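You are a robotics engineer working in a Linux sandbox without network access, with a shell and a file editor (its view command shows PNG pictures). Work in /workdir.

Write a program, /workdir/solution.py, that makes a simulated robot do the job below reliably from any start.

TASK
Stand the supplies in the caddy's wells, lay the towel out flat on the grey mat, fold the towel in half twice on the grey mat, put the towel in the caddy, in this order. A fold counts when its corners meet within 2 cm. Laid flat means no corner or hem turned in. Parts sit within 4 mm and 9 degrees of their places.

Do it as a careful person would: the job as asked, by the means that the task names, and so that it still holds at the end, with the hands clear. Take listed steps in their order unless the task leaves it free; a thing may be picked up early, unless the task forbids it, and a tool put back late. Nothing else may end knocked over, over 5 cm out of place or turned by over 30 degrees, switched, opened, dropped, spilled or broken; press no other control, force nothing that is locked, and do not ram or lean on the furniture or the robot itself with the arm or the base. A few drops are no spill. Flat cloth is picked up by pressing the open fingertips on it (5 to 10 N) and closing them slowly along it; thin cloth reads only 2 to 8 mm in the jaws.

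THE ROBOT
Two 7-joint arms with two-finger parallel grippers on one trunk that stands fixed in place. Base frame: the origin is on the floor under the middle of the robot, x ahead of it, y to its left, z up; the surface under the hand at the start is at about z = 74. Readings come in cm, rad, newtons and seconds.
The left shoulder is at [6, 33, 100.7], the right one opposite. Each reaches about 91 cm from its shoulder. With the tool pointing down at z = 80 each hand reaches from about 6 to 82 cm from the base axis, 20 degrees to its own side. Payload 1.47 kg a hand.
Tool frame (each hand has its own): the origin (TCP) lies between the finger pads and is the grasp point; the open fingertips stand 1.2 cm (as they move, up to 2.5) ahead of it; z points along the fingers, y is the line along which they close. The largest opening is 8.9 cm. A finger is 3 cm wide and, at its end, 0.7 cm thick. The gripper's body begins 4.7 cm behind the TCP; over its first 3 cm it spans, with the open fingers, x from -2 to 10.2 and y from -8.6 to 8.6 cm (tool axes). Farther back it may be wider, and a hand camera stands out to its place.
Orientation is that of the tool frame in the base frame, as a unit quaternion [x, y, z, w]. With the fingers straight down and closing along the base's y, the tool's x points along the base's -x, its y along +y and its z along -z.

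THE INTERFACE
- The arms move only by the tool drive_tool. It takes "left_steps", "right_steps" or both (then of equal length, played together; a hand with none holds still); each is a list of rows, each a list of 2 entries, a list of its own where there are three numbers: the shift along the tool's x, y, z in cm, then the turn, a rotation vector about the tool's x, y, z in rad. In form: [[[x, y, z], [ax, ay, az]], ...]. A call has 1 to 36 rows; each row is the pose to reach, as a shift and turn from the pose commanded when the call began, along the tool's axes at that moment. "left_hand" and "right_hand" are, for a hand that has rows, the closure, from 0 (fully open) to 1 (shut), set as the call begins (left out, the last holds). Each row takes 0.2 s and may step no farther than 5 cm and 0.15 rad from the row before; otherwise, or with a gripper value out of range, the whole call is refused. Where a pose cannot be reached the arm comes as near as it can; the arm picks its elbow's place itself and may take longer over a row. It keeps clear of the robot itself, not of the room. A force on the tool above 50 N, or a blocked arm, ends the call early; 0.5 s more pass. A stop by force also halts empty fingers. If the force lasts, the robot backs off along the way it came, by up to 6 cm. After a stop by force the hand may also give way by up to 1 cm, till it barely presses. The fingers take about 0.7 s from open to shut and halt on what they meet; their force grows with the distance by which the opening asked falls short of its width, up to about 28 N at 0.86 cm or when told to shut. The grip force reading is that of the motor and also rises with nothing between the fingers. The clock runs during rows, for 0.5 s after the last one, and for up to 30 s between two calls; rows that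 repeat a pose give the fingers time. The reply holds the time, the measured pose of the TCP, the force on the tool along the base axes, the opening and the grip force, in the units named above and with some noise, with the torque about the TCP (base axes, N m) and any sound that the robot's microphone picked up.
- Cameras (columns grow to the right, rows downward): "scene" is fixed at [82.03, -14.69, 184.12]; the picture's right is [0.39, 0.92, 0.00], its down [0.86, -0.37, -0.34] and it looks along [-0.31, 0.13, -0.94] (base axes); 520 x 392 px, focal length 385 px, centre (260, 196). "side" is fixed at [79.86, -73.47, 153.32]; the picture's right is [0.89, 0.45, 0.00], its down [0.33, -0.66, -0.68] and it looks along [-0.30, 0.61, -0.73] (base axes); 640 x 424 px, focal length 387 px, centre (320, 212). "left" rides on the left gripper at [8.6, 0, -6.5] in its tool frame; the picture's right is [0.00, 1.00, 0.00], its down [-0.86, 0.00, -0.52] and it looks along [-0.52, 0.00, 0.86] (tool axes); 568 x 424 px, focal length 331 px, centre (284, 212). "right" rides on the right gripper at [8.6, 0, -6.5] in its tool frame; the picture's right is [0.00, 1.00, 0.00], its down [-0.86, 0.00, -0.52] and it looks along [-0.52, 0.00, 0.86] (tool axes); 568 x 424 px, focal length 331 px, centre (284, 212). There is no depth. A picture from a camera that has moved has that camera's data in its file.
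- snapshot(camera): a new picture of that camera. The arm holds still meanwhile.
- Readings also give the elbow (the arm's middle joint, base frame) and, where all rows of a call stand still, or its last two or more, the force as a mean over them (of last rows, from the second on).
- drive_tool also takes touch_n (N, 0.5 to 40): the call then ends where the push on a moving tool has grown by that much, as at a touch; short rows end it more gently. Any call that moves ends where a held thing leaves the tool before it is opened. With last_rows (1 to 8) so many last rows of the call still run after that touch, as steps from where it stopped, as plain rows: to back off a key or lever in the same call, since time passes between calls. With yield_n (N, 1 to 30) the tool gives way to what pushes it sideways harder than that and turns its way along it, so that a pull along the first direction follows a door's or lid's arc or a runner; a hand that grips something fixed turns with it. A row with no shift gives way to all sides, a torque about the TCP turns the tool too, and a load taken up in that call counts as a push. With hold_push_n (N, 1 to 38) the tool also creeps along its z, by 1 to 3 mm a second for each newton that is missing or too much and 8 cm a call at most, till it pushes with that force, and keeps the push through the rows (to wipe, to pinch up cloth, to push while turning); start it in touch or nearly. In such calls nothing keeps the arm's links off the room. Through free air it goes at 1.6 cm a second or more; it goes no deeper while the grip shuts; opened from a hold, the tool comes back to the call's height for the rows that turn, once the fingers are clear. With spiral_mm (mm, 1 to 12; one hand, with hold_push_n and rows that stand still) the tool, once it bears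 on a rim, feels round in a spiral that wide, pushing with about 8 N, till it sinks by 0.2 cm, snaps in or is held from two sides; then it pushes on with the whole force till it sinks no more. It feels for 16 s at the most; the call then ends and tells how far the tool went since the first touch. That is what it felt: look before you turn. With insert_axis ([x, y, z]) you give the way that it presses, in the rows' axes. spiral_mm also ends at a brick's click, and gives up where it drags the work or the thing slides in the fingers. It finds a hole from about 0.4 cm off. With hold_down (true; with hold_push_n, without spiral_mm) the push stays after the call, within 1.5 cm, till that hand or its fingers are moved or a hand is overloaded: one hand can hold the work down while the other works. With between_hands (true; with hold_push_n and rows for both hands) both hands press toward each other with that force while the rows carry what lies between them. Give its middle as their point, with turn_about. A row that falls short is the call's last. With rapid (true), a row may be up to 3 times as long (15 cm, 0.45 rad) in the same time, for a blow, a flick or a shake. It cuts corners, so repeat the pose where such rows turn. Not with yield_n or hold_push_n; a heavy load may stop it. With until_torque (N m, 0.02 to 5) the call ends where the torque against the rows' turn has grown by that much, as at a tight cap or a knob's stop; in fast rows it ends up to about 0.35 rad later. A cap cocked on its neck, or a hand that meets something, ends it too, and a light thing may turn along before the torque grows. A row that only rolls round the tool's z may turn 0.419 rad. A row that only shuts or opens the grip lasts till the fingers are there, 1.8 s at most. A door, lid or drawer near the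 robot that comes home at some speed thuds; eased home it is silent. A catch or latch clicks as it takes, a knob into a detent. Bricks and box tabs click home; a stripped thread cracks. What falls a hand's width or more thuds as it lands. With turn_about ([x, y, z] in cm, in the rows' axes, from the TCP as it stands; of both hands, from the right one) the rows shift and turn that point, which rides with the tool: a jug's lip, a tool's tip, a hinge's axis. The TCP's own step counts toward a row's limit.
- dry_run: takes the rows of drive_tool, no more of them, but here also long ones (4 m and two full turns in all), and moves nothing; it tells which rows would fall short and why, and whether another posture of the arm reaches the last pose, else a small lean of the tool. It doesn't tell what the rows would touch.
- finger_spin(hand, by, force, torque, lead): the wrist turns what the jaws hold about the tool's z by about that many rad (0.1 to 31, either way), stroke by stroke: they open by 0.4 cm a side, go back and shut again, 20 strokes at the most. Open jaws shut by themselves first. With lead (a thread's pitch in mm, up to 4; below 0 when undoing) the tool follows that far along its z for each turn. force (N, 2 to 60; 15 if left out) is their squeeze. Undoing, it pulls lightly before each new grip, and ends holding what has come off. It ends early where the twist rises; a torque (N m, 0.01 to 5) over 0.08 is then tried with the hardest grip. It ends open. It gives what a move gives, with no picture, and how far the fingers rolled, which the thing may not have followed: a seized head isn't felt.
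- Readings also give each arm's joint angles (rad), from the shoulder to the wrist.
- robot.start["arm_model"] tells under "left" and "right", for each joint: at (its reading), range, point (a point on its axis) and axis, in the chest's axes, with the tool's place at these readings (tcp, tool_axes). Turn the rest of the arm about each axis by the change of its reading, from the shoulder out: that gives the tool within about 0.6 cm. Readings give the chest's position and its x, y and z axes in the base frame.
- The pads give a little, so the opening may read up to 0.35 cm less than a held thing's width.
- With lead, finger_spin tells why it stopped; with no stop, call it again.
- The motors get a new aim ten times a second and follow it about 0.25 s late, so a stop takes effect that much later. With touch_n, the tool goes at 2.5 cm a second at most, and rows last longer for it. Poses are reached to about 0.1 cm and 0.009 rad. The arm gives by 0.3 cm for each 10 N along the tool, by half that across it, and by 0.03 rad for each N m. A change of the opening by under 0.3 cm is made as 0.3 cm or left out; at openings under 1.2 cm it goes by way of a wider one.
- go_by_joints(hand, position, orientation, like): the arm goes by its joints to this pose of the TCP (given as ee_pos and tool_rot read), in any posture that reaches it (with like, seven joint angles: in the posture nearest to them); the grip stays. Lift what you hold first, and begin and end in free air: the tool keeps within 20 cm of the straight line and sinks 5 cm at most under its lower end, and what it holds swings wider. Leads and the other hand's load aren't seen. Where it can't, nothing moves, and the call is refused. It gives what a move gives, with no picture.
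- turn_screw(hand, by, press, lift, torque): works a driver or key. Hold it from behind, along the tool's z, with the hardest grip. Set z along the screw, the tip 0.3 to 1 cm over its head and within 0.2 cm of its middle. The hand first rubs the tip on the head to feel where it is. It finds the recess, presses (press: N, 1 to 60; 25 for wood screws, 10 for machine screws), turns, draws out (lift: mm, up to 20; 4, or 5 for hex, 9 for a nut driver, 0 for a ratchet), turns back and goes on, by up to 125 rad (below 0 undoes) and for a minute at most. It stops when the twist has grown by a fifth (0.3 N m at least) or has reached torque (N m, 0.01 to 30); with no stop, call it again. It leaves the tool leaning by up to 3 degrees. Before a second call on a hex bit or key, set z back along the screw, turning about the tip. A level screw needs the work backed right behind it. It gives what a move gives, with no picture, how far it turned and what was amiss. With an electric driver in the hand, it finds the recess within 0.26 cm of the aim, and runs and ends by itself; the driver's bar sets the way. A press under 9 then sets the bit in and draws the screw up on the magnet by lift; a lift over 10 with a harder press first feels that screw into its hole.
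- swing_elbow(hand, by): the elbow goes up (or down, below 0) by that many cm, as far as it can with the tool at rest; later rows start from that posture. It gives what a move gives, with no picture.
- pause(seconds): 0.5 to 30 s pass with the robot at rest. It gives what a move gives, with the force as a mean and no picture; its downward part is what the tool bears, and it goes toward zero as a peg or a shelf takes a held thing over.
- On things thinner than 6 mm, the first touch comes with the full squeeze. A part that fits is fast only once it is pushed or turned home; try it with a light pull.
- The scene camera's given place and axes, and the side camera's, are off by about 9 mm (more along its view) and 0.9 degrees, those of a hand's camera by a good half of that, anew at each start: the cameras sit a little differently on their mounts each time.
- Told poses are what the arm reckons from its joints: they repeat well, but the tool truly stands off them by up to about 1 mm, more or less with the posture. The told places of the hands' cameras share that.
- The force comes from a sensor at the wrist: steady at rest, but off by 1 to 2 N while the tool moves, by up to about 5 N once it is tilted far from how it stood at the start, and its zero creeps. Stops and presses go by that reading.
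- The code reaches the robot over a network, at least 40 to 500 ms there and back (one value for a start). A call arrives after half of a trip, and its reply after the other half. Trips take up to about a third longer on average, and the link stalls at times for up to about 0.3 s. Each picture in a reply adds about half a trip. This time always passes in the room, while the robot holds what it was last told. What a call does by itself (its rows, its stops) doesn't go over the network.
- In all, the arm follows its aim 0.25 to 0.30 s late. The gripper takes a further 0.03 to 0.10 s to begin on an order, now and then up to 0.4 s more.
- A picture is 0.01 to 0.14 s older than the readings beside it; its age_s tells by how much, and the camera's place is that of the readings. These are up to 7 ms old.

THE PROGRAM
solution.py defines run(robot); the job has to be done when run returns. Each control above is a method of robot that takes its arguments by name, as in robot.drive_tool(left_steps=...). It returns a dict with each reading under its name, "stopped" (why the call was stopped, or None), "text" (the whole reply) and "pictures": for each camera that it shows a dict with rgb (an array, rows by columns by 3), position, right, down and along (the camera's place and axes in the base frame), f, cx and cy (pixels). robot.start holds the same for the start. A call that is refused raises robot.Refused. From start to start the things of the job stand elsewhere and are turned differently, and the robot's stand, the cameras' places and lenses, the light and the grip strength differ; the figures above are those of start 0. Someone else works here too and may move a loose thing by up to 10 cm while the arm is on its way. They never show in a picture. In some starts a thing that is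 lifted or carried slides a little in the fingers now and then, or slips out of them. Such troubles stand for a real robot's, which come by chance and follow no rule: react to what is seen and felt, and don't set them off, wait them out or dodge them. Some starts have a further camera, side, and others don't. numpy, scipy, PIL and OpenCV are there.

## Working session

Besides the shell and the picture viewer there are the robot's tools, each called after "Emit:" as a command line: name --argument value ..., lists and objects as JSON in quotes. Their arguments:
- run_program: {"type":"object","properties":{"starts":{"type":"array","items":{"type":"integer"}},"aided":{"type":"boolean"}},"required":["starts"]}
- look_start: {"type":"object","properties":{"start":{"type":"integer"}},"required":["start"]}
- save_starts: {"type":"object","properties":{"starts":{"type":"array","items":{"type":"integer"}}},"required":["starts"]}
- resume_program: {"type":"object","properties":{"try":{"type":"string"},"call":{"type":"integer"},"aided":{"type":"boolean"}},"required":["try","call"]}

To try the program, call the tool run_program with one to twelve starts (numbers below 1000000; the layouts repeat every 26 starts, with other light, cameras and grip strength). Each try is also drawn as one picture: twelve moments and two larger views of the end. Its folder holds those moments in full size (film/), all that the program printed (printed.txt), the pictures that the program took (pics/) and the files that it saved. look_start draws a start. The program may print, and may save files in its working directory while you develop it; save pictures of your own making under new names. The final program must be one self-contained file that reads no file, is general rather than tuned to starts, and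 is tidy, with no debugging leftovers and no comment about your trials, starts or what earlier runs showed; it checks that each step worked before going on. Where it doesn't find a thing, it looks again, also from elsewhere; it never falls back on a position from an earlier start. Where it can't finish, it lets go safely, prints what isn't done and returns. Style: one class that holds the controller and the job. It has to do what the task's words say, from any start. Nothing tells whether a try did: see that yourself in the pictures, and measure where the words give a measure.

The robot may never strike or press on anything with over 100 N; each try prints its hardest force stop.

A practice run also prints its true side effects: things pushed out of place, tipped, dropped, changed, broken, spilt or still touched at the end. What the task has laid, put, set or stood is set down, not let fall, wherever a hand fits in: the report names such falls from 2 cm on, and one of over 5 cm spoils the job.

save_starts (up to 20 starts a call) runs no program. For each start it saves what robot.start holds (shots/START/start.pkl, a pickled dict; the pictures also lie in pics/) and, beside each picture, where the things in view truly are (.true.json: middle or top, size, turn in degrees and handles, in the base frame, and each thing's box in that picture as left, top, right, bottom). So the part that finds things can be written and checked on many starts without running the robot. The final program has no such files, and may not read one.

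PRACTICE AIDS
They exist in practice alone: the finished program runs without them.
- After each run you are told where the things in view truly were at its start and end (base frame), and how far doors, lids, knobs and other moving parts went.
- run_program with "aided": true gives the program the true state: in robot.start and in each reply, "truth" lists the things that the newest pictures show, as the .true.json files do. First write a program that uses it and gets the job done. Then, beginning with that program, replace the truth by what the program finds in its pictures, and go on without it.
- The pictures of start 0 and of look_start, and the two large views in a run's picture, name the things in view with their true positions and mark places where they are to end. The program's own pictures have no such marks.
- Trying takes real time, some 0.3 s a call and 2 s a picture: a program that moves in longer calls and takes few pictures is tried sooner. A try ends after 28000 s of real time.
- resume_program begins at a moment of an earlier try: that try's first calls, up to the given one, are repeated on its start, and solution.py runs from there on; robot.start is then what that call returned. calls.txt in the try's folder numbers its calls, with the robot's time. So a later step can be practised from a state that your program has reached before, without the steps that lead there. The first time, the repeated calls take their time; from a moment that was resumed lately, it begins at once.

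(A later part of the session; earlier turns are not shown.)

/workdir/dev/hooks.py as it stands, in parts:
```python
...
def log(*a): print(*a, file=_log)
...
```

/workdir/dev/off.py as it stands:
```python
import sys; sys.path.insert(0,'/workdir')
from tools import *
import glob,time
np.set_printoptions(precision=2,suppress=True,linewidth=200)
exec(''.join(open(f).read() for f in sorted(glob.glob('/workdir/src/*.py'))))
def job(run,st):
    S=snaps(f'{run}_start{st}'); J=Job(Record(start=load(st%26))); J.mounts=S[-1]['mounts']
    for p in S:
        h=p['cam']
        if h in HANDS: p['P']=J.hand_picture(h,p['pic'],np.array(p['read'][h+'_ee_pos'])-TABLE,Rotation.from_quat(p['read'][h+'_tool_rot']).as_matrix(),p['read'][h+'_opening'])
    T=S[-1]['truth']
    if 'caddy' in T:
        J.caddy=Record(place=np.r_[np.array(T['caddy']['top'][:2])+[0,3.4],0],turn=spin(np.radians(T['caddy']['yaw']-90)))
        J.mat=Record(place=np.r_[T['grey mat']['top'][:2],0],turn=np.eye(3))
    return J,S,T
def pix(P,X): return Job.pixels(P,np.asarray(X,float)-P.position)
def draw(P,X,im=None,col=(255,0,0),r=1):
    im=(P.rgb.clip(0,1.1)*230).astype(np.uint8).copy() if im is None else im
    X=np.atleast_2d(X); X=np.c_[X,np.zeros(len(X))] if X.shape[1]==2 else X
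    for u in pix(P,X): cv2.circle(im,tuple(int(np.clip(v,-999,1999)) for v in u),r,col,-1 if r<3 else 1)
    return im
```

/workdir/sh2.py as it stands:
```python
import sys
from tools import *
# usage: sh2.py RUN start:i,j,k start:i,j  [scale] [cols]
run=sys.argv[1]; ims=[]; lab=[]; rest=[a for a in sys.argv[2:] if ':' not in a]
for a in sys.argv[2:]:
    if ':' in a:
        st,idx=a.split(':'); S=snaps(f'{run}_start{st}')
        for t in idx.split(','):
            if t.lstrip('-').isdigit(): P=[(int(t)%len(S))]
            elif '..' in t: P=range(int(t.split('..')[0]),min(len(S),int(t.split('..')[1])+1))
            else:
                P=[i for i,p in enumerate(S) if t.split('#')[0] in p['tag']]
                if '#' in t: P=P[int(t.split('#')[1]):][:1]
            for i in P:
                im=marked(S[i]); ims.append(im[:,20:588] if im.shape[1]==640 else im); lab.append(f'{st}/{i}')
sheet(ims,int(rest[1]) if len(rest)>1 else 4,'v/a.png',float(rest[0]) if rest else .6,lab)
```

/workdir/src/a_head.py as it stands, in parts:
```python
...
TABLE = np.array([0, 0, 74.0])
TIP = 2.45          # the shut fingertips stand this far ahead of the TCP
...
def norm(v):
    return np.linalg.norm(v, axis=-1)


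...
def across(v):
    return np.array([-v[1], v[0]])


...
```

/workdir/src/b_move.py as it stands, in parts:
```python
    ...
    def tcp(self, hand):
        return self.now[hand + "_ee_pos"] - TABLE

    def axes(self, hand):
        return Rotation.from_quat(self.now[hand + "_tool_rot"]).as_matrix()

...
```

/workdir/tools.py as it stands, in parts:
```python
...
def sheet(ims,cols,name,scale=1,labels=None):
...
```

```bash
cd /workdir && awk '/>put spares/{c++} c>=1' runs/020_start3/log.txt | head -62 | cut -c1-230 | sed 's/ q \[[^]]*\]//'
```

```text
 >put spares case {hand=left grip=[60.08 26.76  2.2   3.37  0.    0.  ] width=2.20 xy=None lean=0.00 yaw=7.85 place=[ 0.    0.   -0.08] turn=(yaw-180 z[ 0.  0. -1.]) cost=2.16}
   drive l n=21 t=80 o=None>2.19 [39.46 24.04 12.81  1.57 -0.   -0.01] F [ 0.1 -0.5 -0.5] 
   SNAP 14 left put/bring wall=125 
  >fit [pic] [39.47 13.41  0.  ] (yaw0 z[0. 0. 1.]) 0.50
  <fit {place=[39.46 13.9   0.  ] turn=(yaw0 z[0. 0. 1.]) score=0.43}
   drive l n=5 t=82 o=None>2.19 [39.43 24.39  7.17  1.57  0.    0.  ] F [-0.2 -0.1 -0.1] 
   SNAP 15 left put/bring wall=129 
  >fit [pic,pic] [39.46 13.9   0.  ] (yaw0 z[0. 0. 1.]) 0.50
  <fit {place=[39.48 13.86  0.  ] turn=(yaw1 z[0. 0. 1.]) score=0.38}
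   drive l n=19 t=85 o=None>2.19 [39.4  24.39  5.41  1.58  0.    0.  ] F [-0.1 -0.3  0.5] touch_n stopped in row 10 (left hand): the force on the tool changed by as much as was asked; the com
   drive l n=3 t=92 o=None>2.19 [39.62 24.26  4.52  1.57 -0.   -0.01] F [ 0.2 -0.4  0.5] hold_push_n insert_axis spiral_mm stopped in row 3 (left hand): it sank and bears again, or is held fr
  >put spares case {hand=left grip=[60.08 26.76  2.2   3.37  0.    0.  ] width=2.20 xy=[39.52 10.46  0.  ] lean=0.00 yaw=7.85 place=[ 0.    0.   -0.08] turn=(yaw-180 z[ 0.  0. -1.]) cost=2.16}
    drive l n=10 t=95 o=None>2.19 [39.51 10.41 12.78  1.58 -0.    0.  ] F [ 0.3 -0.2 -0.5] 
    SNAP 16 left put/bring wall=153 
   >fit [pic] [39.48 13.86  0.  ] (yaw1 z[0. 0. 1.]) 0.50
   <fit {place=[39.43 13.5   0.  ] turn=(yaw1 z[0. 0. 1.]) score=0.23}
    drive l n=5 t=97 o=None>2.19 [39.55 10.49  7.07  1.58  0.    0.  ] F [ 0.3 -0.2 -0.4] 
    SNAP 17 left put/bring wall=157 
   >fit [pic,pic] [39.43 13.5   0.  ] (yaw1 z[0. 0. 1.]) 0.50
   <fit {place=[39.44 13.5   0.  ] turn=(yaw1 z[0. 0. 1.]) score=0.21}
    drive l n=18 t=100 o=None>2.19 [39.6  10.48  4.5   1.58  0.    0.  ] F [0.5 0.2 0. ] touch_n stopped in row 12 (left hand): the force on the tool changed by as much as was asked; the comm
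    drive l n=2 t=102 o=3.20>3.21 [39.6  10.48  4.5   1.58  0.    0.  ] F [ 0.4 -0.1  0. ] 
    drive l n=5 t=104 o=None>3.21 [39.54 10.46 12.52  1.58  0.   -0.  ] F [ 0.7 -0.5  0. ] 
  <put True TRUE [39.6, 10.1, 76.7] -89.0 0
 <put True TRUE [39.6, 10.1, 76.7] -89.0 0
 >let_go
   drive l n=2 t=105 o=5.21>5.19 [39.54 10.46 12.5   1.58  0.   -0.  ] F [ 0.5 -0.6 -0.3] 
   drive l n=1 t=106 o=None>5.19 [39.49 10.49 13.92  1.58  0.   -0.  ] F [ 0.4 -0.4 -0.5] 
 <let_go None
 >hunt spares case
   drive l n=17 t=110 o=8.90>8.88 [39.62 10.36 34.51  2.55  0.24 -0.16] F [ 0.3 -0.5 -0.2] 
   SNAP 18 left stand_supply/hunt wall=174 
  >locate [pic] [39.55 10.49  2.3 ] 30 (yaw0 z[0. 0. 1.]) <bound method Job.floor of <<run_path>.D
   >fit [pic] array(3000, 3) array(3000, 3, 3) 0.70
   <fit {place=[39.38 10.08  2.7 ] turn=(yaw-89 z[0. 0. 1.]) score=0.92}
  <locate {place=[39.38 10.08  2.7 ] turn=(yaw-89 z[0. 0. 1.]) score=0.92}
  >locate [pic] [39.55 10.49  2.3 ] 30 (yaw0 z[ 0. -1.  0.]) <bound method Job.floor of <<run_path>.D
   >fit [pic] array(3000, 3) array(3000, 3, 3) 0.70
   <fit {place=[37.87 10.22  1.5 ] turn=(yaw-90 z[-1. -0.  0.]) score=0.50}
  <locate {place=[37.87 10.22  1.5 ] turn=(yaw-90 z[-1. -0.  0.]) score=0.50}
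  >locate [pic] [39.55 10.49  2.3 ] 30 (yaw0 z[1. 0. 0.]) <bound method Job.floor of <<run_path>.D
   >fit [pic] array(3000, 3) array(3000, 3, 3) 0.70
   <fit {place=[39.47 10.09  2.82] turn=(yaw-87 z[ 0.05 -1.    0.  ]) score=0.79}
  <locate {place=[39.47 10.09  2.82] turn=(yaw-87 z[ 0.05 -1.    0.  ]) score=0.79}
  >locate [pic] [39.55 10.49  2.3 ] 30 (yaw0 z[ 0. -0. -1.]) <bound method Job.floor of <<run_path>.D
   >fit [pic] array(3000, 3) array(3000, 3, 3) 0.70
   <fit {place=[39.38 10.08  2.65] turn=(yaw-89 z[-0. -0. -1.]) score=0.91}
  <locate {place=[39.38 10.08  2.65] turn=(yaw-89 z[-0. -0. -1.]) score=0.91}
  >examine spares case [39.38 10.08  2.7 ]
    drive l n=19 t=115 o=8.90>8.88 [37.74  8.96 14.7   0.54  0.01  0.  ] F [ 0.3 -0.1 -0.4] 
    SNAP 19 left hunt/examine wall=181 
    drive l n=19 t=120 o=8.90>8.88 [41.07  8.98 14.7   2.54 -0.   -0.  ] F [-0.1 -0.3 -0.2] 
    SNAP 20 left hunt/examine wall=188 
    drive l n=19 t=125 o=8.90>8.88 [39.8  12.07 14.7   4.54  0.   -0.  ] F [ 0.3 -0.7 -0.3] 
    SNAP 21 left hunt/examine wall=194 
   >fit [pic,pic,pic] [39.44 13.5   0.  ] (yaw1 z[0. 0. 1.]) 0.50
   <fit {place=[39.58 14.31  0.  ] turn=(yaw0 z[0. 0. 1.]) score=0.71}
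   >locate [pic,pic,pic] [39.38 10.08  2.7 ] 6 (yaw0 z[0. 0. 1.]) <bound method Job.floor of <<run_path>.D
    >fit [pic,pic,pic] array(3000, 3) array(3000, 3, 3) 0.70
    <fit {place=[39.56 10.1   2.7 ] turn=(yaw91 z[0. 0. 1.]) score=0.70}
   <locate {place=[39.56 10.1   2.7 ] turn=(yaw91 z[0. 0. 1.]) score=0.70}
   >locate [pic,pic,pic] [39.38 10.08  2.7 ] 6 (yaw0 z[ 0. -1.  0.]) <bound method Job.floor of <<run_path>.D
```

```bash
cd /workdir && awk '/>examine spares/{c++} c>=1' runs/020_start3/log.txt | grep -E "<(examine|locate)|SNAP|^   <fit" | head -50 | cut -c1-150; python3 sh2.py 020 3:14,15,19,20,21,23 0.6 3
```

```text
    SNAP 19 left hunt/examine wall=181 
    SNAP 20 left hunt/examine wall=188 
    SNAP 21 left hunt/examine wall=194 
   <fit {place=[39.58 14.31  0.  ] turn=(yaw0 z[0. 0. 1.]) score=0.71}
   <locate {place=[39.56 10.1   2.7 ] turn=(yaw91 z[0. 0. 1.]) score=0.70}
   <locate {place=[39.62 10.59  1.5 ] turn=(yaw91 z[1.   0.02 0.  ]) score=0.14}
   <locate {place=[39.63 10.1   2.82] turn=(yaw90 z[-0.01  1.    0.  ]) score=0.71}
   <locate {place=[39.56 10.11  2.65] turn=(yaw-89 z[-0. -0. -1.]) score=0.69}
   <fit {place=[39.4  10.07  2.71] turn=(yaw-179 z[ 0.01 -1.    0.  ]) score=0.69}
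   <fit {place=[39.63 10.05  2.82] turn=(yaw90 z[ 0. -1. -0.]) score=0.70}
  <examine {place=[39.63 10.1   2.82] turn=(yaw90 z[-0.01  1.    0.  ]) score=0.71} TRUE [39.6, 10.1, 76.7] -89.0 0
   SNAP 22 left stand_supply/pick wall=207 
   SNAP 23 left stand_supply/pick wall=213 
   SNAP 24 left put/bring wall=234 
   SNAP 25 left put/bring wall=239 
   SNAP 26 left stand_supply/hunt wall=262 
   <fit {place=[39.16  9.04  2.7 ] turn=(yaw-97 z[0. 0. 1.]) score=0.77}
  <locate {place=[39.16  9.04  2.7 ] turn=(yaw-97 z[0. 0. 1.]) score=0.77}
   <fit {place=[40.38  9.21  1.5 ] turn=(yaw1 z[ 0.01 -1.    0.  ]) score=0.55}
  <locate {place=[40.38  9.21  1.5 ] turn=(yaw1 z[ 0.01 -1.    0.  ]) score=0.55}
   <fit {place=[39.43  9.03  2.82] turn=(yaw91 z[-0.01  1.    0.  ]) score=0.74}
  <locate {place=[39.43  9.03  2.82] turn=(yaw91 z[-0.01  1.    0.  ]) score=0.74}
   <fit {place=[39.36  9.06  2.65] turn=(yaw-90 z[-0.  0. -1.]) score=0.82}
  <locate {place=[39.36  9.06  2.65] turn=(yaw-90 z[-0.  0. -1.]) score=0.82}
    SNAP 27 left hunt/examine wall=269 
    SNAP 28 left hunt/examine wall=276 
    SNAP 29 left hunt/examine wall=281 
   <fit {place=[39.59 14.33  0.  ] turn=(yaw0 z[0. 0. 1.]) score=0.74}
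   <locate {place=[39.72  9.04  2.7 ] turn=(yaw-93 z[0. 0. 1.]) score=0.51}
   <locate {place=[39.72 10.26  1.5 ] turn=(yaw-179 z[-0.02  1.    0.  ]) score=0.15}
   <locate {place=[39.63  9.1   2.82] turn=(yaw90 z[-0.  1.  0.]) score=0.66}
   <locate {place=[39.59  8.99  2.65] turn=(yaw91 z[ 0.  0. -1.]) score=0.54}
   <fit {place=[39.48  9.05  2.93] turn=(yaw-169 z[ 0.02  1.   -0.02]) score=0.64}
   <fit {place=[39.63  9.06  2.82] turn=(yaw90 z[ 0.01 -1.   -0.  ]) score=0.65}
  <examine {place=[39.63  9.1   2.82] turn=(yaw90 z[-0.  1.  0.]) score=0.66} TRUE [39.6, 9.1, 76.9] 92.0 90
   SNAP 30 left stand_supply/pick wall=297 
   SNAP 31 left stand_supply/pick wall=302 
   SNAP 32 left put/bring wall=322 
   SNAP 33 left put/bring wall=327 
   SNAP 34 left stand_supply/hunt wall=347 
   <fit {place=[39.47  8.74  2.7 ] turn=(yaw-87 z[0. 0. 1.]) score=0.83}
  <locate {place=[39.47  8.74  2.7 ] turn=(yaw-87 z[0. 0. 1.]) score=0.83}
   <fit {place=[37.9   8.86  1.5 ] turn=(yaw-89 z[-1.   -0.01  0.  ]) score=0.50}
  <locate {place=[37.9   8.86  1.5 ] turn=(yaw-89 z[-1.   -0.01  0.  ]) score=0.50}
   <fit {place=[39.53  8.77  2.82] turn=(yaw92 z[-0.04  1.    0.  ]) score=0.75}
  <locate {place=[39.53  8.77  2.82] turn=(yaw92 z[-0.04  1.    0.  ]) score=0.75}
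   <fit {place=[39.47  8.73  2.65] turn=(yaw93 z[ 0.  0. -1.]) score=0.84}
  <locate {place=[39.47  8.73  2.65] turn=(yaw93 z[ 0.  0. -1.]) score=0.84}
    SNAP 35 left hunt/examine wall=354 
    SNAP 36 left hunt/examine wall=360 
```

View /workdir/v/a.png

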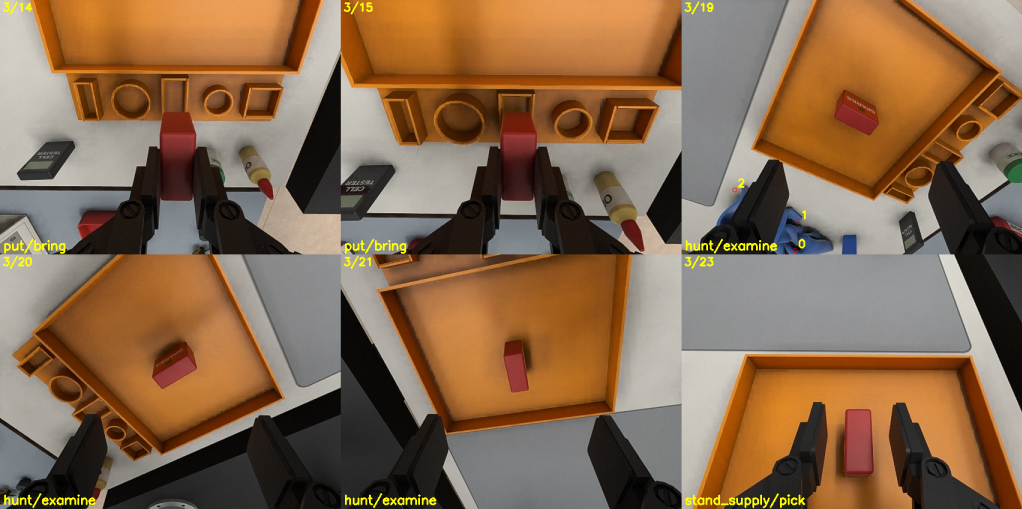

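```bash
cd /workdir && cat > /tmp/z.py <<'E'
exec(open('/workdir/dev/off.py').read())
ims=[];lab=[]
for st,idx in ((3,(19,20,21,27,28,29,35,36,37)),(1,None)):
    J,S,T=job('020',st)
    if idx is None: idx=[i for i,p in enumerate(S) if 'examine' in p['tag']][:9]
    for i in idx:
        p=S[i]; t=p['truth']['spares case']; c=np.array(t['centre'])-TABLE; P=p['P']; u=pix(P,c[None])[0]
        r=int(4.2*331/norm(c-P.position))
        im=cv2.getRectSubPix(p['pic']['rgb'],(2*r,2*r),tuple(map(float,u))); ims.append(cv2.resize(im,(200,200),interpolation=cv2.INTER_CUBIC)); lab.append(f"{st}/{i} t{t['tilt']}")
sheet(ims,6,'v/a.png',1,lab)
E
python3 /tmp/z.py
```

```text
(no output)
```

View /workdir/v/a.png

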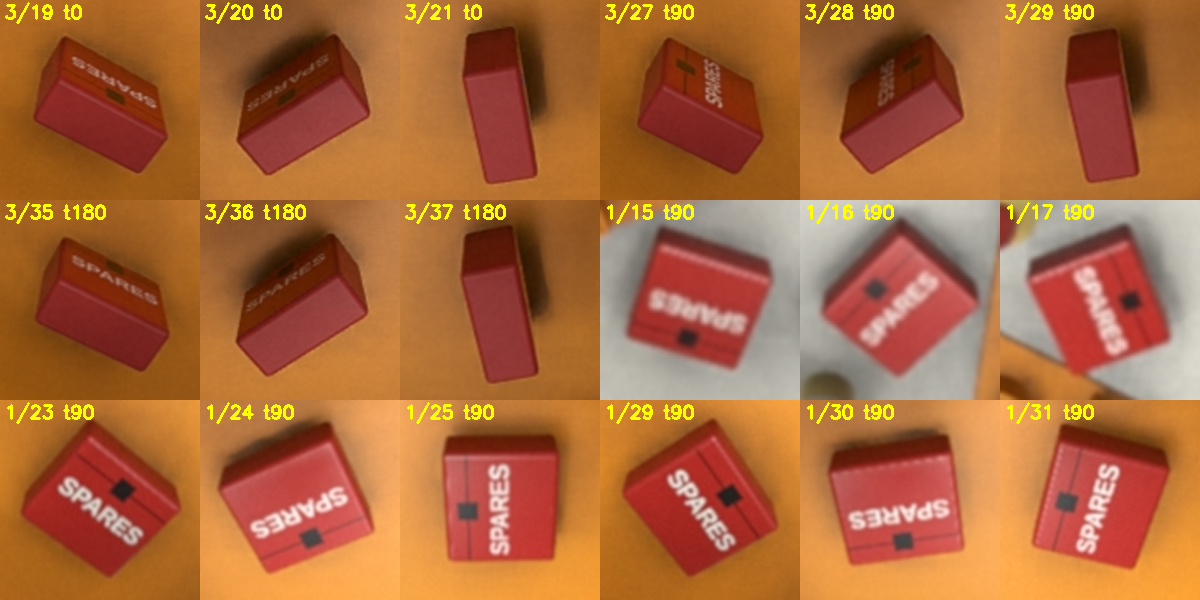

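```bash
cd /workdir && cat > /tmp/st.py <<'E'
exec(open('/workdir/dev/off.py').read())
ims=[];lab=[]
for st in (1,6,9,12,17,23):
    J,S,T=job('020',st)
    for i,p in enumerate(S):
        if p['tag'].endswith('take_stack/shows_cloth'):
            C0=np.array(S[i-1]['truth']['towel']['own_corners']); o=np.argsort(C0[:,2]); row=[]
            for k in (i-1,i,i+1,i+2):
                if k>=len(S): break
                q=S[k]; J.now=q['read']; h=S[i]['cam']; C=np.array(q['truth']['towel']['own_corners'])[o]-TABLE
                if k in (i,i+1):
                    tip=J.tcp(h)+TIP*J.axes(h)[:,2]; D=(C-tip)@J.axes(h)*[1,1,-1]
                else:
                    d=np.array([.707,.707]) if k==i-1 else np.array([.707,-.707])
                    D=np.c_[(C-C[0])[:,:2]@d,(C-C[0])[:,:2]@across(d)*-1,C[:,2]]
                row.append(' '.join(f'{x:.1f},{y:.1f},{z:.1f}' for x,y,z in D))
            print(st,'\n   '.join(row))
            p=S[i+2]; P=p['P']; c=np.mean(p['truth']['towel']['own_corners'],0)-TABLE
            u=pix(P,(np.array(p['truth']['towel']['centre'])-TABLE)[None])[0]
            ims.append(cv2.resize(cv2.getRectSubPix(draw(P,np.array(p['truth']['towel']['own_corners'])-TABLE),(290,290),tuple(map(float,u))),(380,380),interpolation=cv2.INTER_CUBIC)); lab.append(st)
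sheet(ims,4,'v/a.png',1,lab)
E
python3 /tmp/st.py
```

```text
1 0.0,-0.0,0.3 -0.1,-0.4,0.8 -0.1,-0.7,1.4 -1.3,0.6,2.2
   1.8,-0.2,0.2 1.8,-0.2,1.5 1.8,-0.2,2.2 0.6,0.3,4.1
   1.8,-0.0,0.5 1.9,-0.2,1.5 1.8,-0.1,2.4 0.5,0.3,3.7
   0.0,-0.0,0.7 0.6,-1.2,0.7 1.0,-1.8,0.9 0.4,-0.6,2.0
6 0.0,-0.0,0.5 -0.1,-1.1,0.9 -0.6,-0.5,1.4 -1.8,0.4,2.1
   2.1,0.1,0.4 1.5,-0.2,0.8 1.0,0.2,2.2 -0.1,-0.2,2.0
   2.0,-0.0,0.3 1.6,-0.2,1.2 0.7,0.1,2.3 -0.4,-0.2,2.1
   0.0,-0.0,0.7 0.6,-0.7,1.0 0.6,-1.1,1.5 -0.0,-0.6,2.6
9 0.0,-0.0,0.4 -0.4,-0.8,0.9 0.2,0.1,1.5 -0.6,0.9,2.0
   1.7,0.2,1.2 1.1,-0.2,1.2 2.1,-0.1,2.7 1.1,0.6,2.5
   1.4,0.3,0.8 0.9,-0.0,1.1 2.1,0.2,2.6 1.0,0.5,2.5
   0.0,-0.0,0.7 0.1,1.1,0.8 1.6,0.8,0.7 0.9,2.1,1.9
9 0.0,-0.0,0.3 0.1,-0.2,0.8 0.1,-1.3,1.1 -1.0,0.4,2.2
   1.3,-0.2,1.9 1.4,0.3,2.5 1.4,-0.2,2.4 0.1,-0.2,4.6
   1.3,-0.2,1.6 1.2,0.2,2.4 1.4,-0.2,2.5 -0.9,-0.3,5.1
   0.0,-0.0,0.7 0.8,-1.3,0.8 1.1,-2.2,0.8 0.6,-1.3,2.4
12 0.0,-0.0,0.3 0.1,0.1,0.9 0.8,-0.5,1.6 -0.7,0.7,2.1
   1.2,0.2,0.8 1.2,0.1,1.3 1.8,-0.3,1.2 1.0,0.3,3.6
   0.8,0.1,0.4 0.8,0.1,1.2 1.8,-0.1,1.5 0.6,0.1,3.5
   0.0,-0.0,0.7 1.1,-1.1,1.4 2.2,0.5,1.5 1.5,1.6,2.0
17 0.0,-0.0,0.3 0.2,-0.6,0.7 1.3,-0.0,1.2 -0.4,0.4,2.3
   1.2,0.3,0.4 1.4,0.3,1.2 2.5,-0.1,2.4 0.9,0.2,3.6
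   1.1,0.2,0.5 1.1,0.2,1.3 2.2,-0.1,2.1 -0.1,-0.3,4.6
   0.0,-0.0,0.7 0.6,4.4,0.7 2.5,4.7,0.7 1.2,5.4,1.4
17 0.0,-0.0,0.4 -0.4,-0.6,0.9 0.1,0.4,1.5 -1.0,0.7,2.7
   1.6,0.1,1.4 1.1,-0.1,1.2 1.9,-0.3,2.0 0.9,0.3,3.2
   1.5,0.0,1.2 1.1,0.3,1.2 1.9,-0.1,2.0 0.6,0.2,3.3
   0.0,-0.0,1.0 0.1,-1.5,0.7 1.5,-1.5,0.7 1.1,-1.2,2.1
23 0.0,-0.0,0.3 -0.2,-0.9,0.8 1.5,-1.8,1.1 0.4,-1.3,2.0
   0.2,0.0,0.2 0.1,0.2,1.3 1.8,-0.1,1.6 0.8,0.2,2.9
   -0.1,0.1,0.4 -0.2,0.1,1.2 1.8,-0.1,1.6 0.4,0.0,2.9
   0.0,-0.0,0.7 0.4,0.2,1.3 2.8,-0.3,0.7 2.1,0.1,1.9
```

View /workdir/v/a.png

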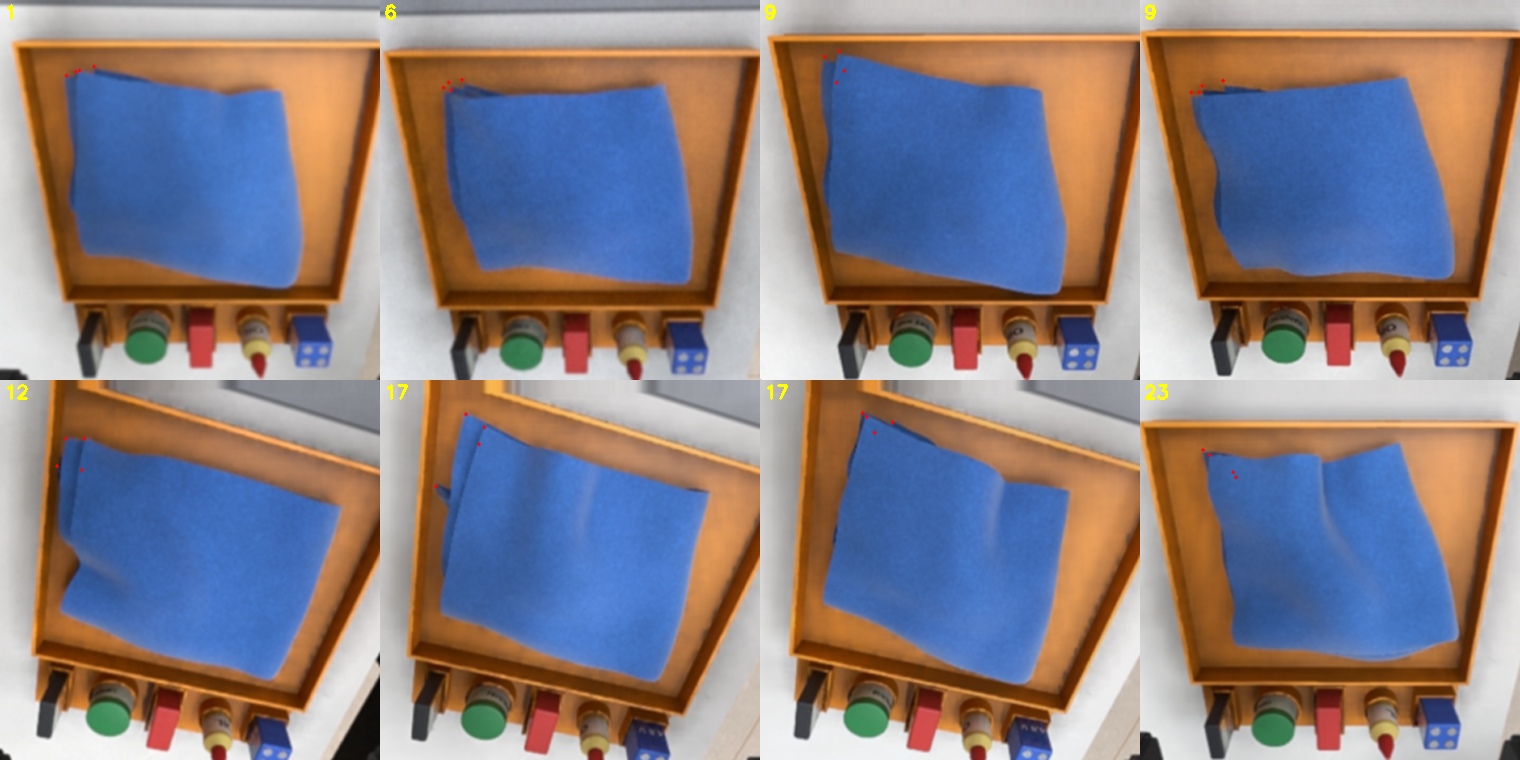

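```bash
cd /workdir && cat > /tmp/ev.sh <<'E'
grep -nE "SHORT|<take_corner False|<spot_corner None|<pinch False|<hover False|<go_by_joints False|<lay False|<stretch 0|>drop_towel|<lay_long|limit|SNAP.*(survey|find_long_hem)" runs/$1/log.txt | awk -v s=$2 '/lay_long/{c=1} c' | sed 's/array//g; s/  */ /g; s/wall=.*//; s/out of reach, approached as far as the arm can: //' | cut -c1-210 | head -${2:-50}
E
for s in 4 20; do echo "== $s"; sh /tmp/ev.sh 020_start$s 62; done
```

```text
== 4
379: <lay_long True
381: SNAP 43 right find_diagonal/survey 
383: SNAP 44 right find_diagonal/survey 
398: <pinch False
417: <lay_long True
419: SNAP 47 right find_diagonal/survey 
432: <pinch False
444: <pinch False
463: <lay_long True
465: SNAP 51 right find_diagonal/survey 
515: SNAP 54 right spread/find_long_hem 
522:>drop_towel
531: SNAP 55 right spread/survey 
546: <pinch False
566: <lay_long True
568: SNAP 58 right find_diagonal/survey 
576: <take_corner False
579:>drop_towel
583: SNAP 60 right spread/survey 
606: <lay_long True
608: SNAP 62 right find_diagonal/survey 
616: <take_corner False
619:>drop_towel
623: SNAP 64 right spread/survey 
646: <lay_long True
648: SNAP 66 right find_diagonal/survey 
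656: <take_corner False
659:>drop_towel
663: SNAP 68 right spread/survey 
686: <lay_long True
688: SNAP 70 right find_diagonal/survey 
708:SHORT {'left': ([ 31.2 , -30.48, 7.57, 0.81, 0.07, -0.07])} ['left hand row 1 (row 1: the arm would meet the other arm; short by 1.8 cm and 0.0 rad)']
712:SHORT {'left': ([ 31.2 , -30.48, 7.57, 0.81, 0.07, -0.07])} ['left hand row 1 (row 1: the arm would meet the other arm; short by 3.5 cm and 0.0 rad)']
713: <hover False
714: <take_corner False
717:>drop_towel
723:SHORT {'left': ([ 31.28, -30.5 , 30. , 0.81, 0.07, -0.06])} ['left hand row 2 (row 2: the arm would meet the other arm; short by 3.2 cm and 0.052 rad)']
725:SHORT {'left': ([ 37.22, -30.44, 32.84, 0.81, 0.09, -0.12])} ['left hand row 1 (row 1: the arm would meet the other arm; short by 4.0 cm and 0.07 rad)']
727:SHORT {'left': ([ 31.33, -30.4 , 30. , 0.81, 0.09, -0.12])} ['left hand row 1 (row 1: the arm would meet the other arm; short by 3.1 cm and 0.035 rad)']
731: SNAP 72 right spread/survey 
754: <lay_long True
756: SNAP 74 right find_diagonal/survey 
774: <go_by_joints False
808: SNAP 77 right spread/find_long_hem 
858: SNAP 79 right smooth/survey 
937: SNAP 84 right folded/survey 
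990: SNAP 87 right folded/survey 
1000:>drop_towel
1004: SNAP 88 right spread/survey 
1027: <lay_long True
1029: SNAP 90 right find_diagonal/survey 
1049: <lay_long True
1051: SNAP 92 right find_diagonal/survey 
1069: <go_by_joints False
1102:SHORT {'left': ([ 29.75, -33.27, 1.5 , 0.61, 0. , 0. ]), 'right': ([ 64.39, -67.99, 1.5 , 4.1 , 0. , 0. ])} ['left hand row 15 (row 15: the arm would meet the other arm; short by 2.5 cm and 0.0 rad)']
1105:>drop_towel
1108:SHORT {'left': ([ 31.07, -31.74, 12.98, 0.62, -0. , 0. ])} ['left hand row 2 (row 2: the arm would meet the other arm; short by 0.5 cm and 0.0 rad)']
1114:SHORT {'left': ([ 31.09, -31.77, 30. , 0.62, -0. , 0. ])} ['left hand row 1 (row 1: the arm would meet the other arm; short by 1.5 cm and 0.0 rad)']
1117:SHORT {'left': ([ 37.03, -31.66, 30. , 0.61, 0.04, -0.09])} ['left hand row 3 (row 3: the arm would meet the other arm; short by 0.9 cm and 0.017 rad)']
1121: SNAP 95 right spread/survey 
1144: <lay_long True
1146: SNAP 97 right find_diagonal/survey 
== 20
440: <lay_long False
443:>drop_towel
449: SNAP 49 right spread/survey 
451: SNAP 50 right spread/survey 
453: SNAP 51 right spread/survey 
476: <lay_long True
478: SNAP 53 right find_diagonal/survey 
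498: <go_by_joints False
527:SHORT {'left': ([ 29.87, -43.42, 1.5 , 1.41, 0. , 0. ]), 'right': ([ 63.79, -77.01, 1.5 , 2.97, 0. , 0. ])} ['left hand row 14 (row 14: the arm would meet the other arm; short by 1.7 cm and 0.035 rad)']
530:>drop_towel
533:SHORT {'left': ([ 32.22, -40.87, 14.07, 1.41, 0.12, -0.32])} ['left hand row 1 (row 1: the arm would meet the other arm; short by 0.6 cm and 0.0 rad)']
539:SHORT {'left': ([ 32.11, -40.53, 30. , 1.41, 0.12, -0.32])} ['left hand row 2 (row 2: the arm would meet the other arm; short by 4.2 cm and 0.017 rad)']
542:SHORT {'left': ([ 38.1 , -40.55, 30. , 1.41, 0.17, -0.43])} ['left hand row 3 (row 3: the arm would meet the other arm; short by 3.6 cm and 0.052 rad)']
546: SNAP 56 right spread/survey 
548: SNAP 57 right spread/survey 
571: <lay_long True
573: SNAP 59 right find_diagonal/survey 
591: <go_by_joints False
622:SHORT {'left': ([ 29.87, -43.42, 1.5 , 1.3 , 0. , 0. ]), 'right': ([ 64.53, -77.74, 1.5 , 2.96, 0. , 0. ])} ['left hand row 14 (row 14: the arm would meet the other arm; short by 2.5 cm and 0.035 rad)']
625:>drop_towel
628:SHORT {'left': ([ 32.46, -40.62, 14.65, 1.3 , 0.11, -0.31])} ['left hand row 2 (row 2: the arm would meet the other arm; short by 1.6 cm and 0.0 rad)']
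634:SHORT {'left': ([ 32.36, -40.06, 30. , 1.3 , 0.11, -0.31])} ['left hand row 4 (row 4: the arm would meet the other arm; short by 1.6 cm and 0.017 rad)']
636:SHORT {'left': ([ 38.31, -40.06, 26.42, 1.3 , 0.14, -0.38])} ['left hand row 1 (row 1: the arm would meet the other arm; short by 2.7 cm and 0.052 rad)']
638:SHORT {'left': ([ 33.27, -40.06, 30. , 1.3 , 0.15, -0.4 ])} ['left hand row 1 (row 1: the arm would meet the other arm; short by 4.2 cm and 0.052 rad)']
642: SNAP 62 right spread/survey 
644: SNAP 63 right spread/survey 
667: <lay_long True
669: SNAP 65 right find_diagonal/survey 
687: <go_by_joints False
704:SHORT {'left': ([ 46.76, -26.37, 30. , 1.34, 0. , 0. ]), 'right': ([ 78.25, -57.56, 30. , 2.94, 0. , 0. ])} ['left hand row 5 (row 5: the arm would meet the other arm; short by 1.3 cm and 0.017 rad)']
707:>drop_towel
720: SNAP 68 right spread/survey 
744: <lay_long True
746: SNAP 70 right find_diagonal/survey 
764: <go_by_joints False
800: SNAP 73 right spread/find_long_hem 
807:>drop_towel
816: SNAP 74 right spread/survey 
839: <lay_long True
841: SNAP 76 right find_diagonal/survey 
859: <go_by_joints False
861:SHORT {'left': ([ 30.54, -41.07, 8.2 , 1.94, 0.25, -0.37])} ['left hand row 21 (row 21: the arm would meet the other arm; short by 0.7 cm and 0.017 rad)']
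863:SHORT {'left': ([ 30.46, -31.83, 22. , 2.14, 0.23, -0.34])} ['left hand row 3 (row 3: the arm would meet the other arm; short by 1.5 cm and 0.0 rad)']
865: <go_by_joints False
866: <hover False
867: <take_corner False
870:>drop_towel
876:SHORT {'left': ([ 30.39, -31.81, 30. , 2.14, 0.23, -0.34])} ['left hand row 1 (row 1: the arm would meet the other arm; short by 0.7 cm and 0.0 rad)']
882: SNAP 78 right spread/survey 
884: SNAP 79 right spread/survey 
907: <lay_long True
909: SNAP 81 right find_diagonal/survey 
927: <go_by_joints False
929:SHORT {'left': ([ 30.88, -39.35, 8.02, 1.72, 0.15, -0.29])} ['left hand row 22 (row 22: the arm would meet the other arm; short by 1.8 cm and 0.035 rad)']
932: <go_by_joints False
933: <hover False
934: <take_corner False
937:>drop_towel
943:SHORT {'left': ([ 30.71, -33.3 , 30. , 1.87, 0.14, -0.27])} ['left hand row 2 (row 2: the arm would meet the other arm; short by 3.3 cm and 0.0 rad)']
948: SNAP 83 right spread/survey 
950: SNAP 84 right spread/survey 
973: <lay_long True
```

```bash
cd /workdir && for s in 10 3 6 9 12; do echo "== $s"; sh /tmp/ev.sh 020_start$s 90 | grep -v "lay_long True\|spread/survey\|go_by_j" | cut -c1-190 | head -24; done; sed -n 568,577p runs/020_start4/log.txt | cut -c1-200
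```

```text
== 10
408: SNAP 43 right find_diagonal/survey 
410: SNAP 44 right find_diagonal/survey 
462: SNAP 47 right spread/find_long_hem 
504: SNAP 49 right smooth/survey 
514:>drop_towel
531: drive r n=2 t=452 o=0>0.28 [ 38.08 -38.81 0.34 2.4 0.07 0.08] F [0. 1.8 2.6] q [ 0.1 -0. -0.3 2.8 0.2 0.3 0.3] hold_push_n stopped in row 1 (right hand): the force on the tool passed it
543: SNAP 52 right find_diagonal/survey 
599: SNAP 55 right spread/find_long_hem 
606:>drop_towel
640: SNAP 58 right find_diagonal/survey 
692: SNAP 61 right spread/find_long_hem 
699:>drop_towel
733: SNAP 64 right find_diagonal/survey 
785: SNAP 67 right spread/find_long_hem 
792:>drop_towel
826: SNAP 70 right find_diagonal/survey 
839: <pinch False
892: SNAP 74 right spread/find_long_hem 
938: SNAP 76 right smooth/survey 
1003: SNAP 79 right smooth/survey 
1005: SNAP 80 right smooth/survey 
1084: SNAP 85 right folded/survey 
1094:>drop_towel
1123: SNAP 88 right find_diagonal/survey 
== 3
739: SNAP 77 right find_diagonal/survey 
791: SNAP 80 right spread/find_long_hem 
837: SNAP 82 right smooth/survey 
847:>drop_towel
876: SNAP 85 right find_diagonal/survey 
926: SNAP 88 right spread/find_long_hem 
970: SNAP 90 right smooth/survey 
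1049: SNAP 95 right folded/survey 
1102: SNAP 98 right folded/survey 
1112:>drop_towel
1141: SNAP 101 right find_diagonal/survey 
1163: SNAP 103 right find_diagonal/survey 
1219: SNAP 106 right spread/find_long_hem 
1241: <lay False
1244:>drop_towel
== 6
370: SNAP 43 left find_diagonal/survey 
422: SNAP 46 left spread/find_long_hem 
444: <lay False
447:>drop_towel
484: SNAP 50 left find_diagonal/survey 
538: SNAP 53 left spread/find_long_hem 
584: SNAP 55 left smooth/survey 
663: SNAP 60 left folded/survey 
716: SNAP 63 left folded/survey 
726:>drop_towel
757: SNAP 66 left find_diagonal/survey 
779: SNAP 68 left find_diagonal/survey 
831: SNAP 71 left spread/find_long_hem 
893: SNAP 74 left smooth/survey 
930: <pinch False
972: SNAP 78 left smooth/survey 
1009: <pinch False
1049: SNAP 82 left smooth/survey 
1128: SNAP 87 left folded/survey 
1181: SNAP 90 left folded/survey 
== 9
452: SNAP 49 right find_diagonal/survey 
454: SNAP 50 right find_diagonal/survey 
467: <pinch False
489: <spot_corner None
490: <take_corner False
493:>drop_towel
527: SNAP 56 right find_diagonal/survey 
579: SNAP 59 right spread/find_long_hem 
619: SNAP 61 right smooth/survey 
686: SNAP 64 right smooth/survey 
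765: SNAP 69 right folded/survey 
818: SNAP 72 right folded/survey 
938: SNAP 81 right find_diagonal/survey 
960: SNAP 83 right find_diagonal/survey 
1012: SNAP 86 right spread/find_long_hem 
1056: SNAP 88 right smooth/survey 
1135: SNAP 93 right folded/survey 
1188: SNAP 96 right folded/survey 
== 12
373: SNAP 43 right find_diagonal/survey 
393:SHORT {'left': ([ 30.04, -30.31, 7.57, 0.98, 0.08, -0.06])} ['left hand row 1 (row 1: the arm would meet the other arm; short by 2.7 cm and 0.0 rad)']
396: <hover False
397: <take_corner False
400:>drop_towel
434: SNAP 47 right find_diagonal/survey 
442: <take_corner False
445:>drop_towel
459: <take_corner False
463:>drop_towel
492: SNAP 53 right find_diagonal/survey 
500: <take_corner False
503:>drop_towel
532: SNAP 57 right find_diagonal/survey 
584: SNAP 60 right spread/find_long_hem 
632: SNAP 62 right smooth/survey 
692: <lay False
694:>drop_towel
732: SNAP 68 right find_diagonal/survey 
786: SNAP 71 right spread/find_long_hem 
832: SNAP 73 right smooth/survey 
834: SNAP 74 right smooth/survey 
913: SNAP 79 right folded/survey 
966: SNAP 82 right folded/survey 
   SNAP 58 right find_diagonal/survey wall=1106 [-17.5  14.4   3.5  -1.5   7.    0.3   8.  -28.5   1.1   5.   -4.2   0.3] 0.49
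  >take_corner right [ 56.69 -72.85] [-0.35  0.94]
   >hover right [ 56.58 -72.57   7.57   3.5   -0.04   0.09] 4.00
     drive r n=14 t=515 o=4.00>3.97 [ 56.64 -72.47   7.5    3.5   -0.03   0.1 ] F [-0.3  0.4  0.4] q [-0.6  0.8 -0.1  1.2  0.1  1.2 -1.1] 
   <hover True
   >spot_corner right [ 56.69 -72.85] [ 0.35 -0.94] 7
     SNAP 59 right take_corner/spot_corner wall=1109 [-17.5  14.4   3.5  -1.5   7.    0.3   8.  -28.5   1.1   5.   -4.2   0.3] 0.49
   <spot_corner [ 56.14 -72.84]
  <take_corner False
 <find_diagonal False
```

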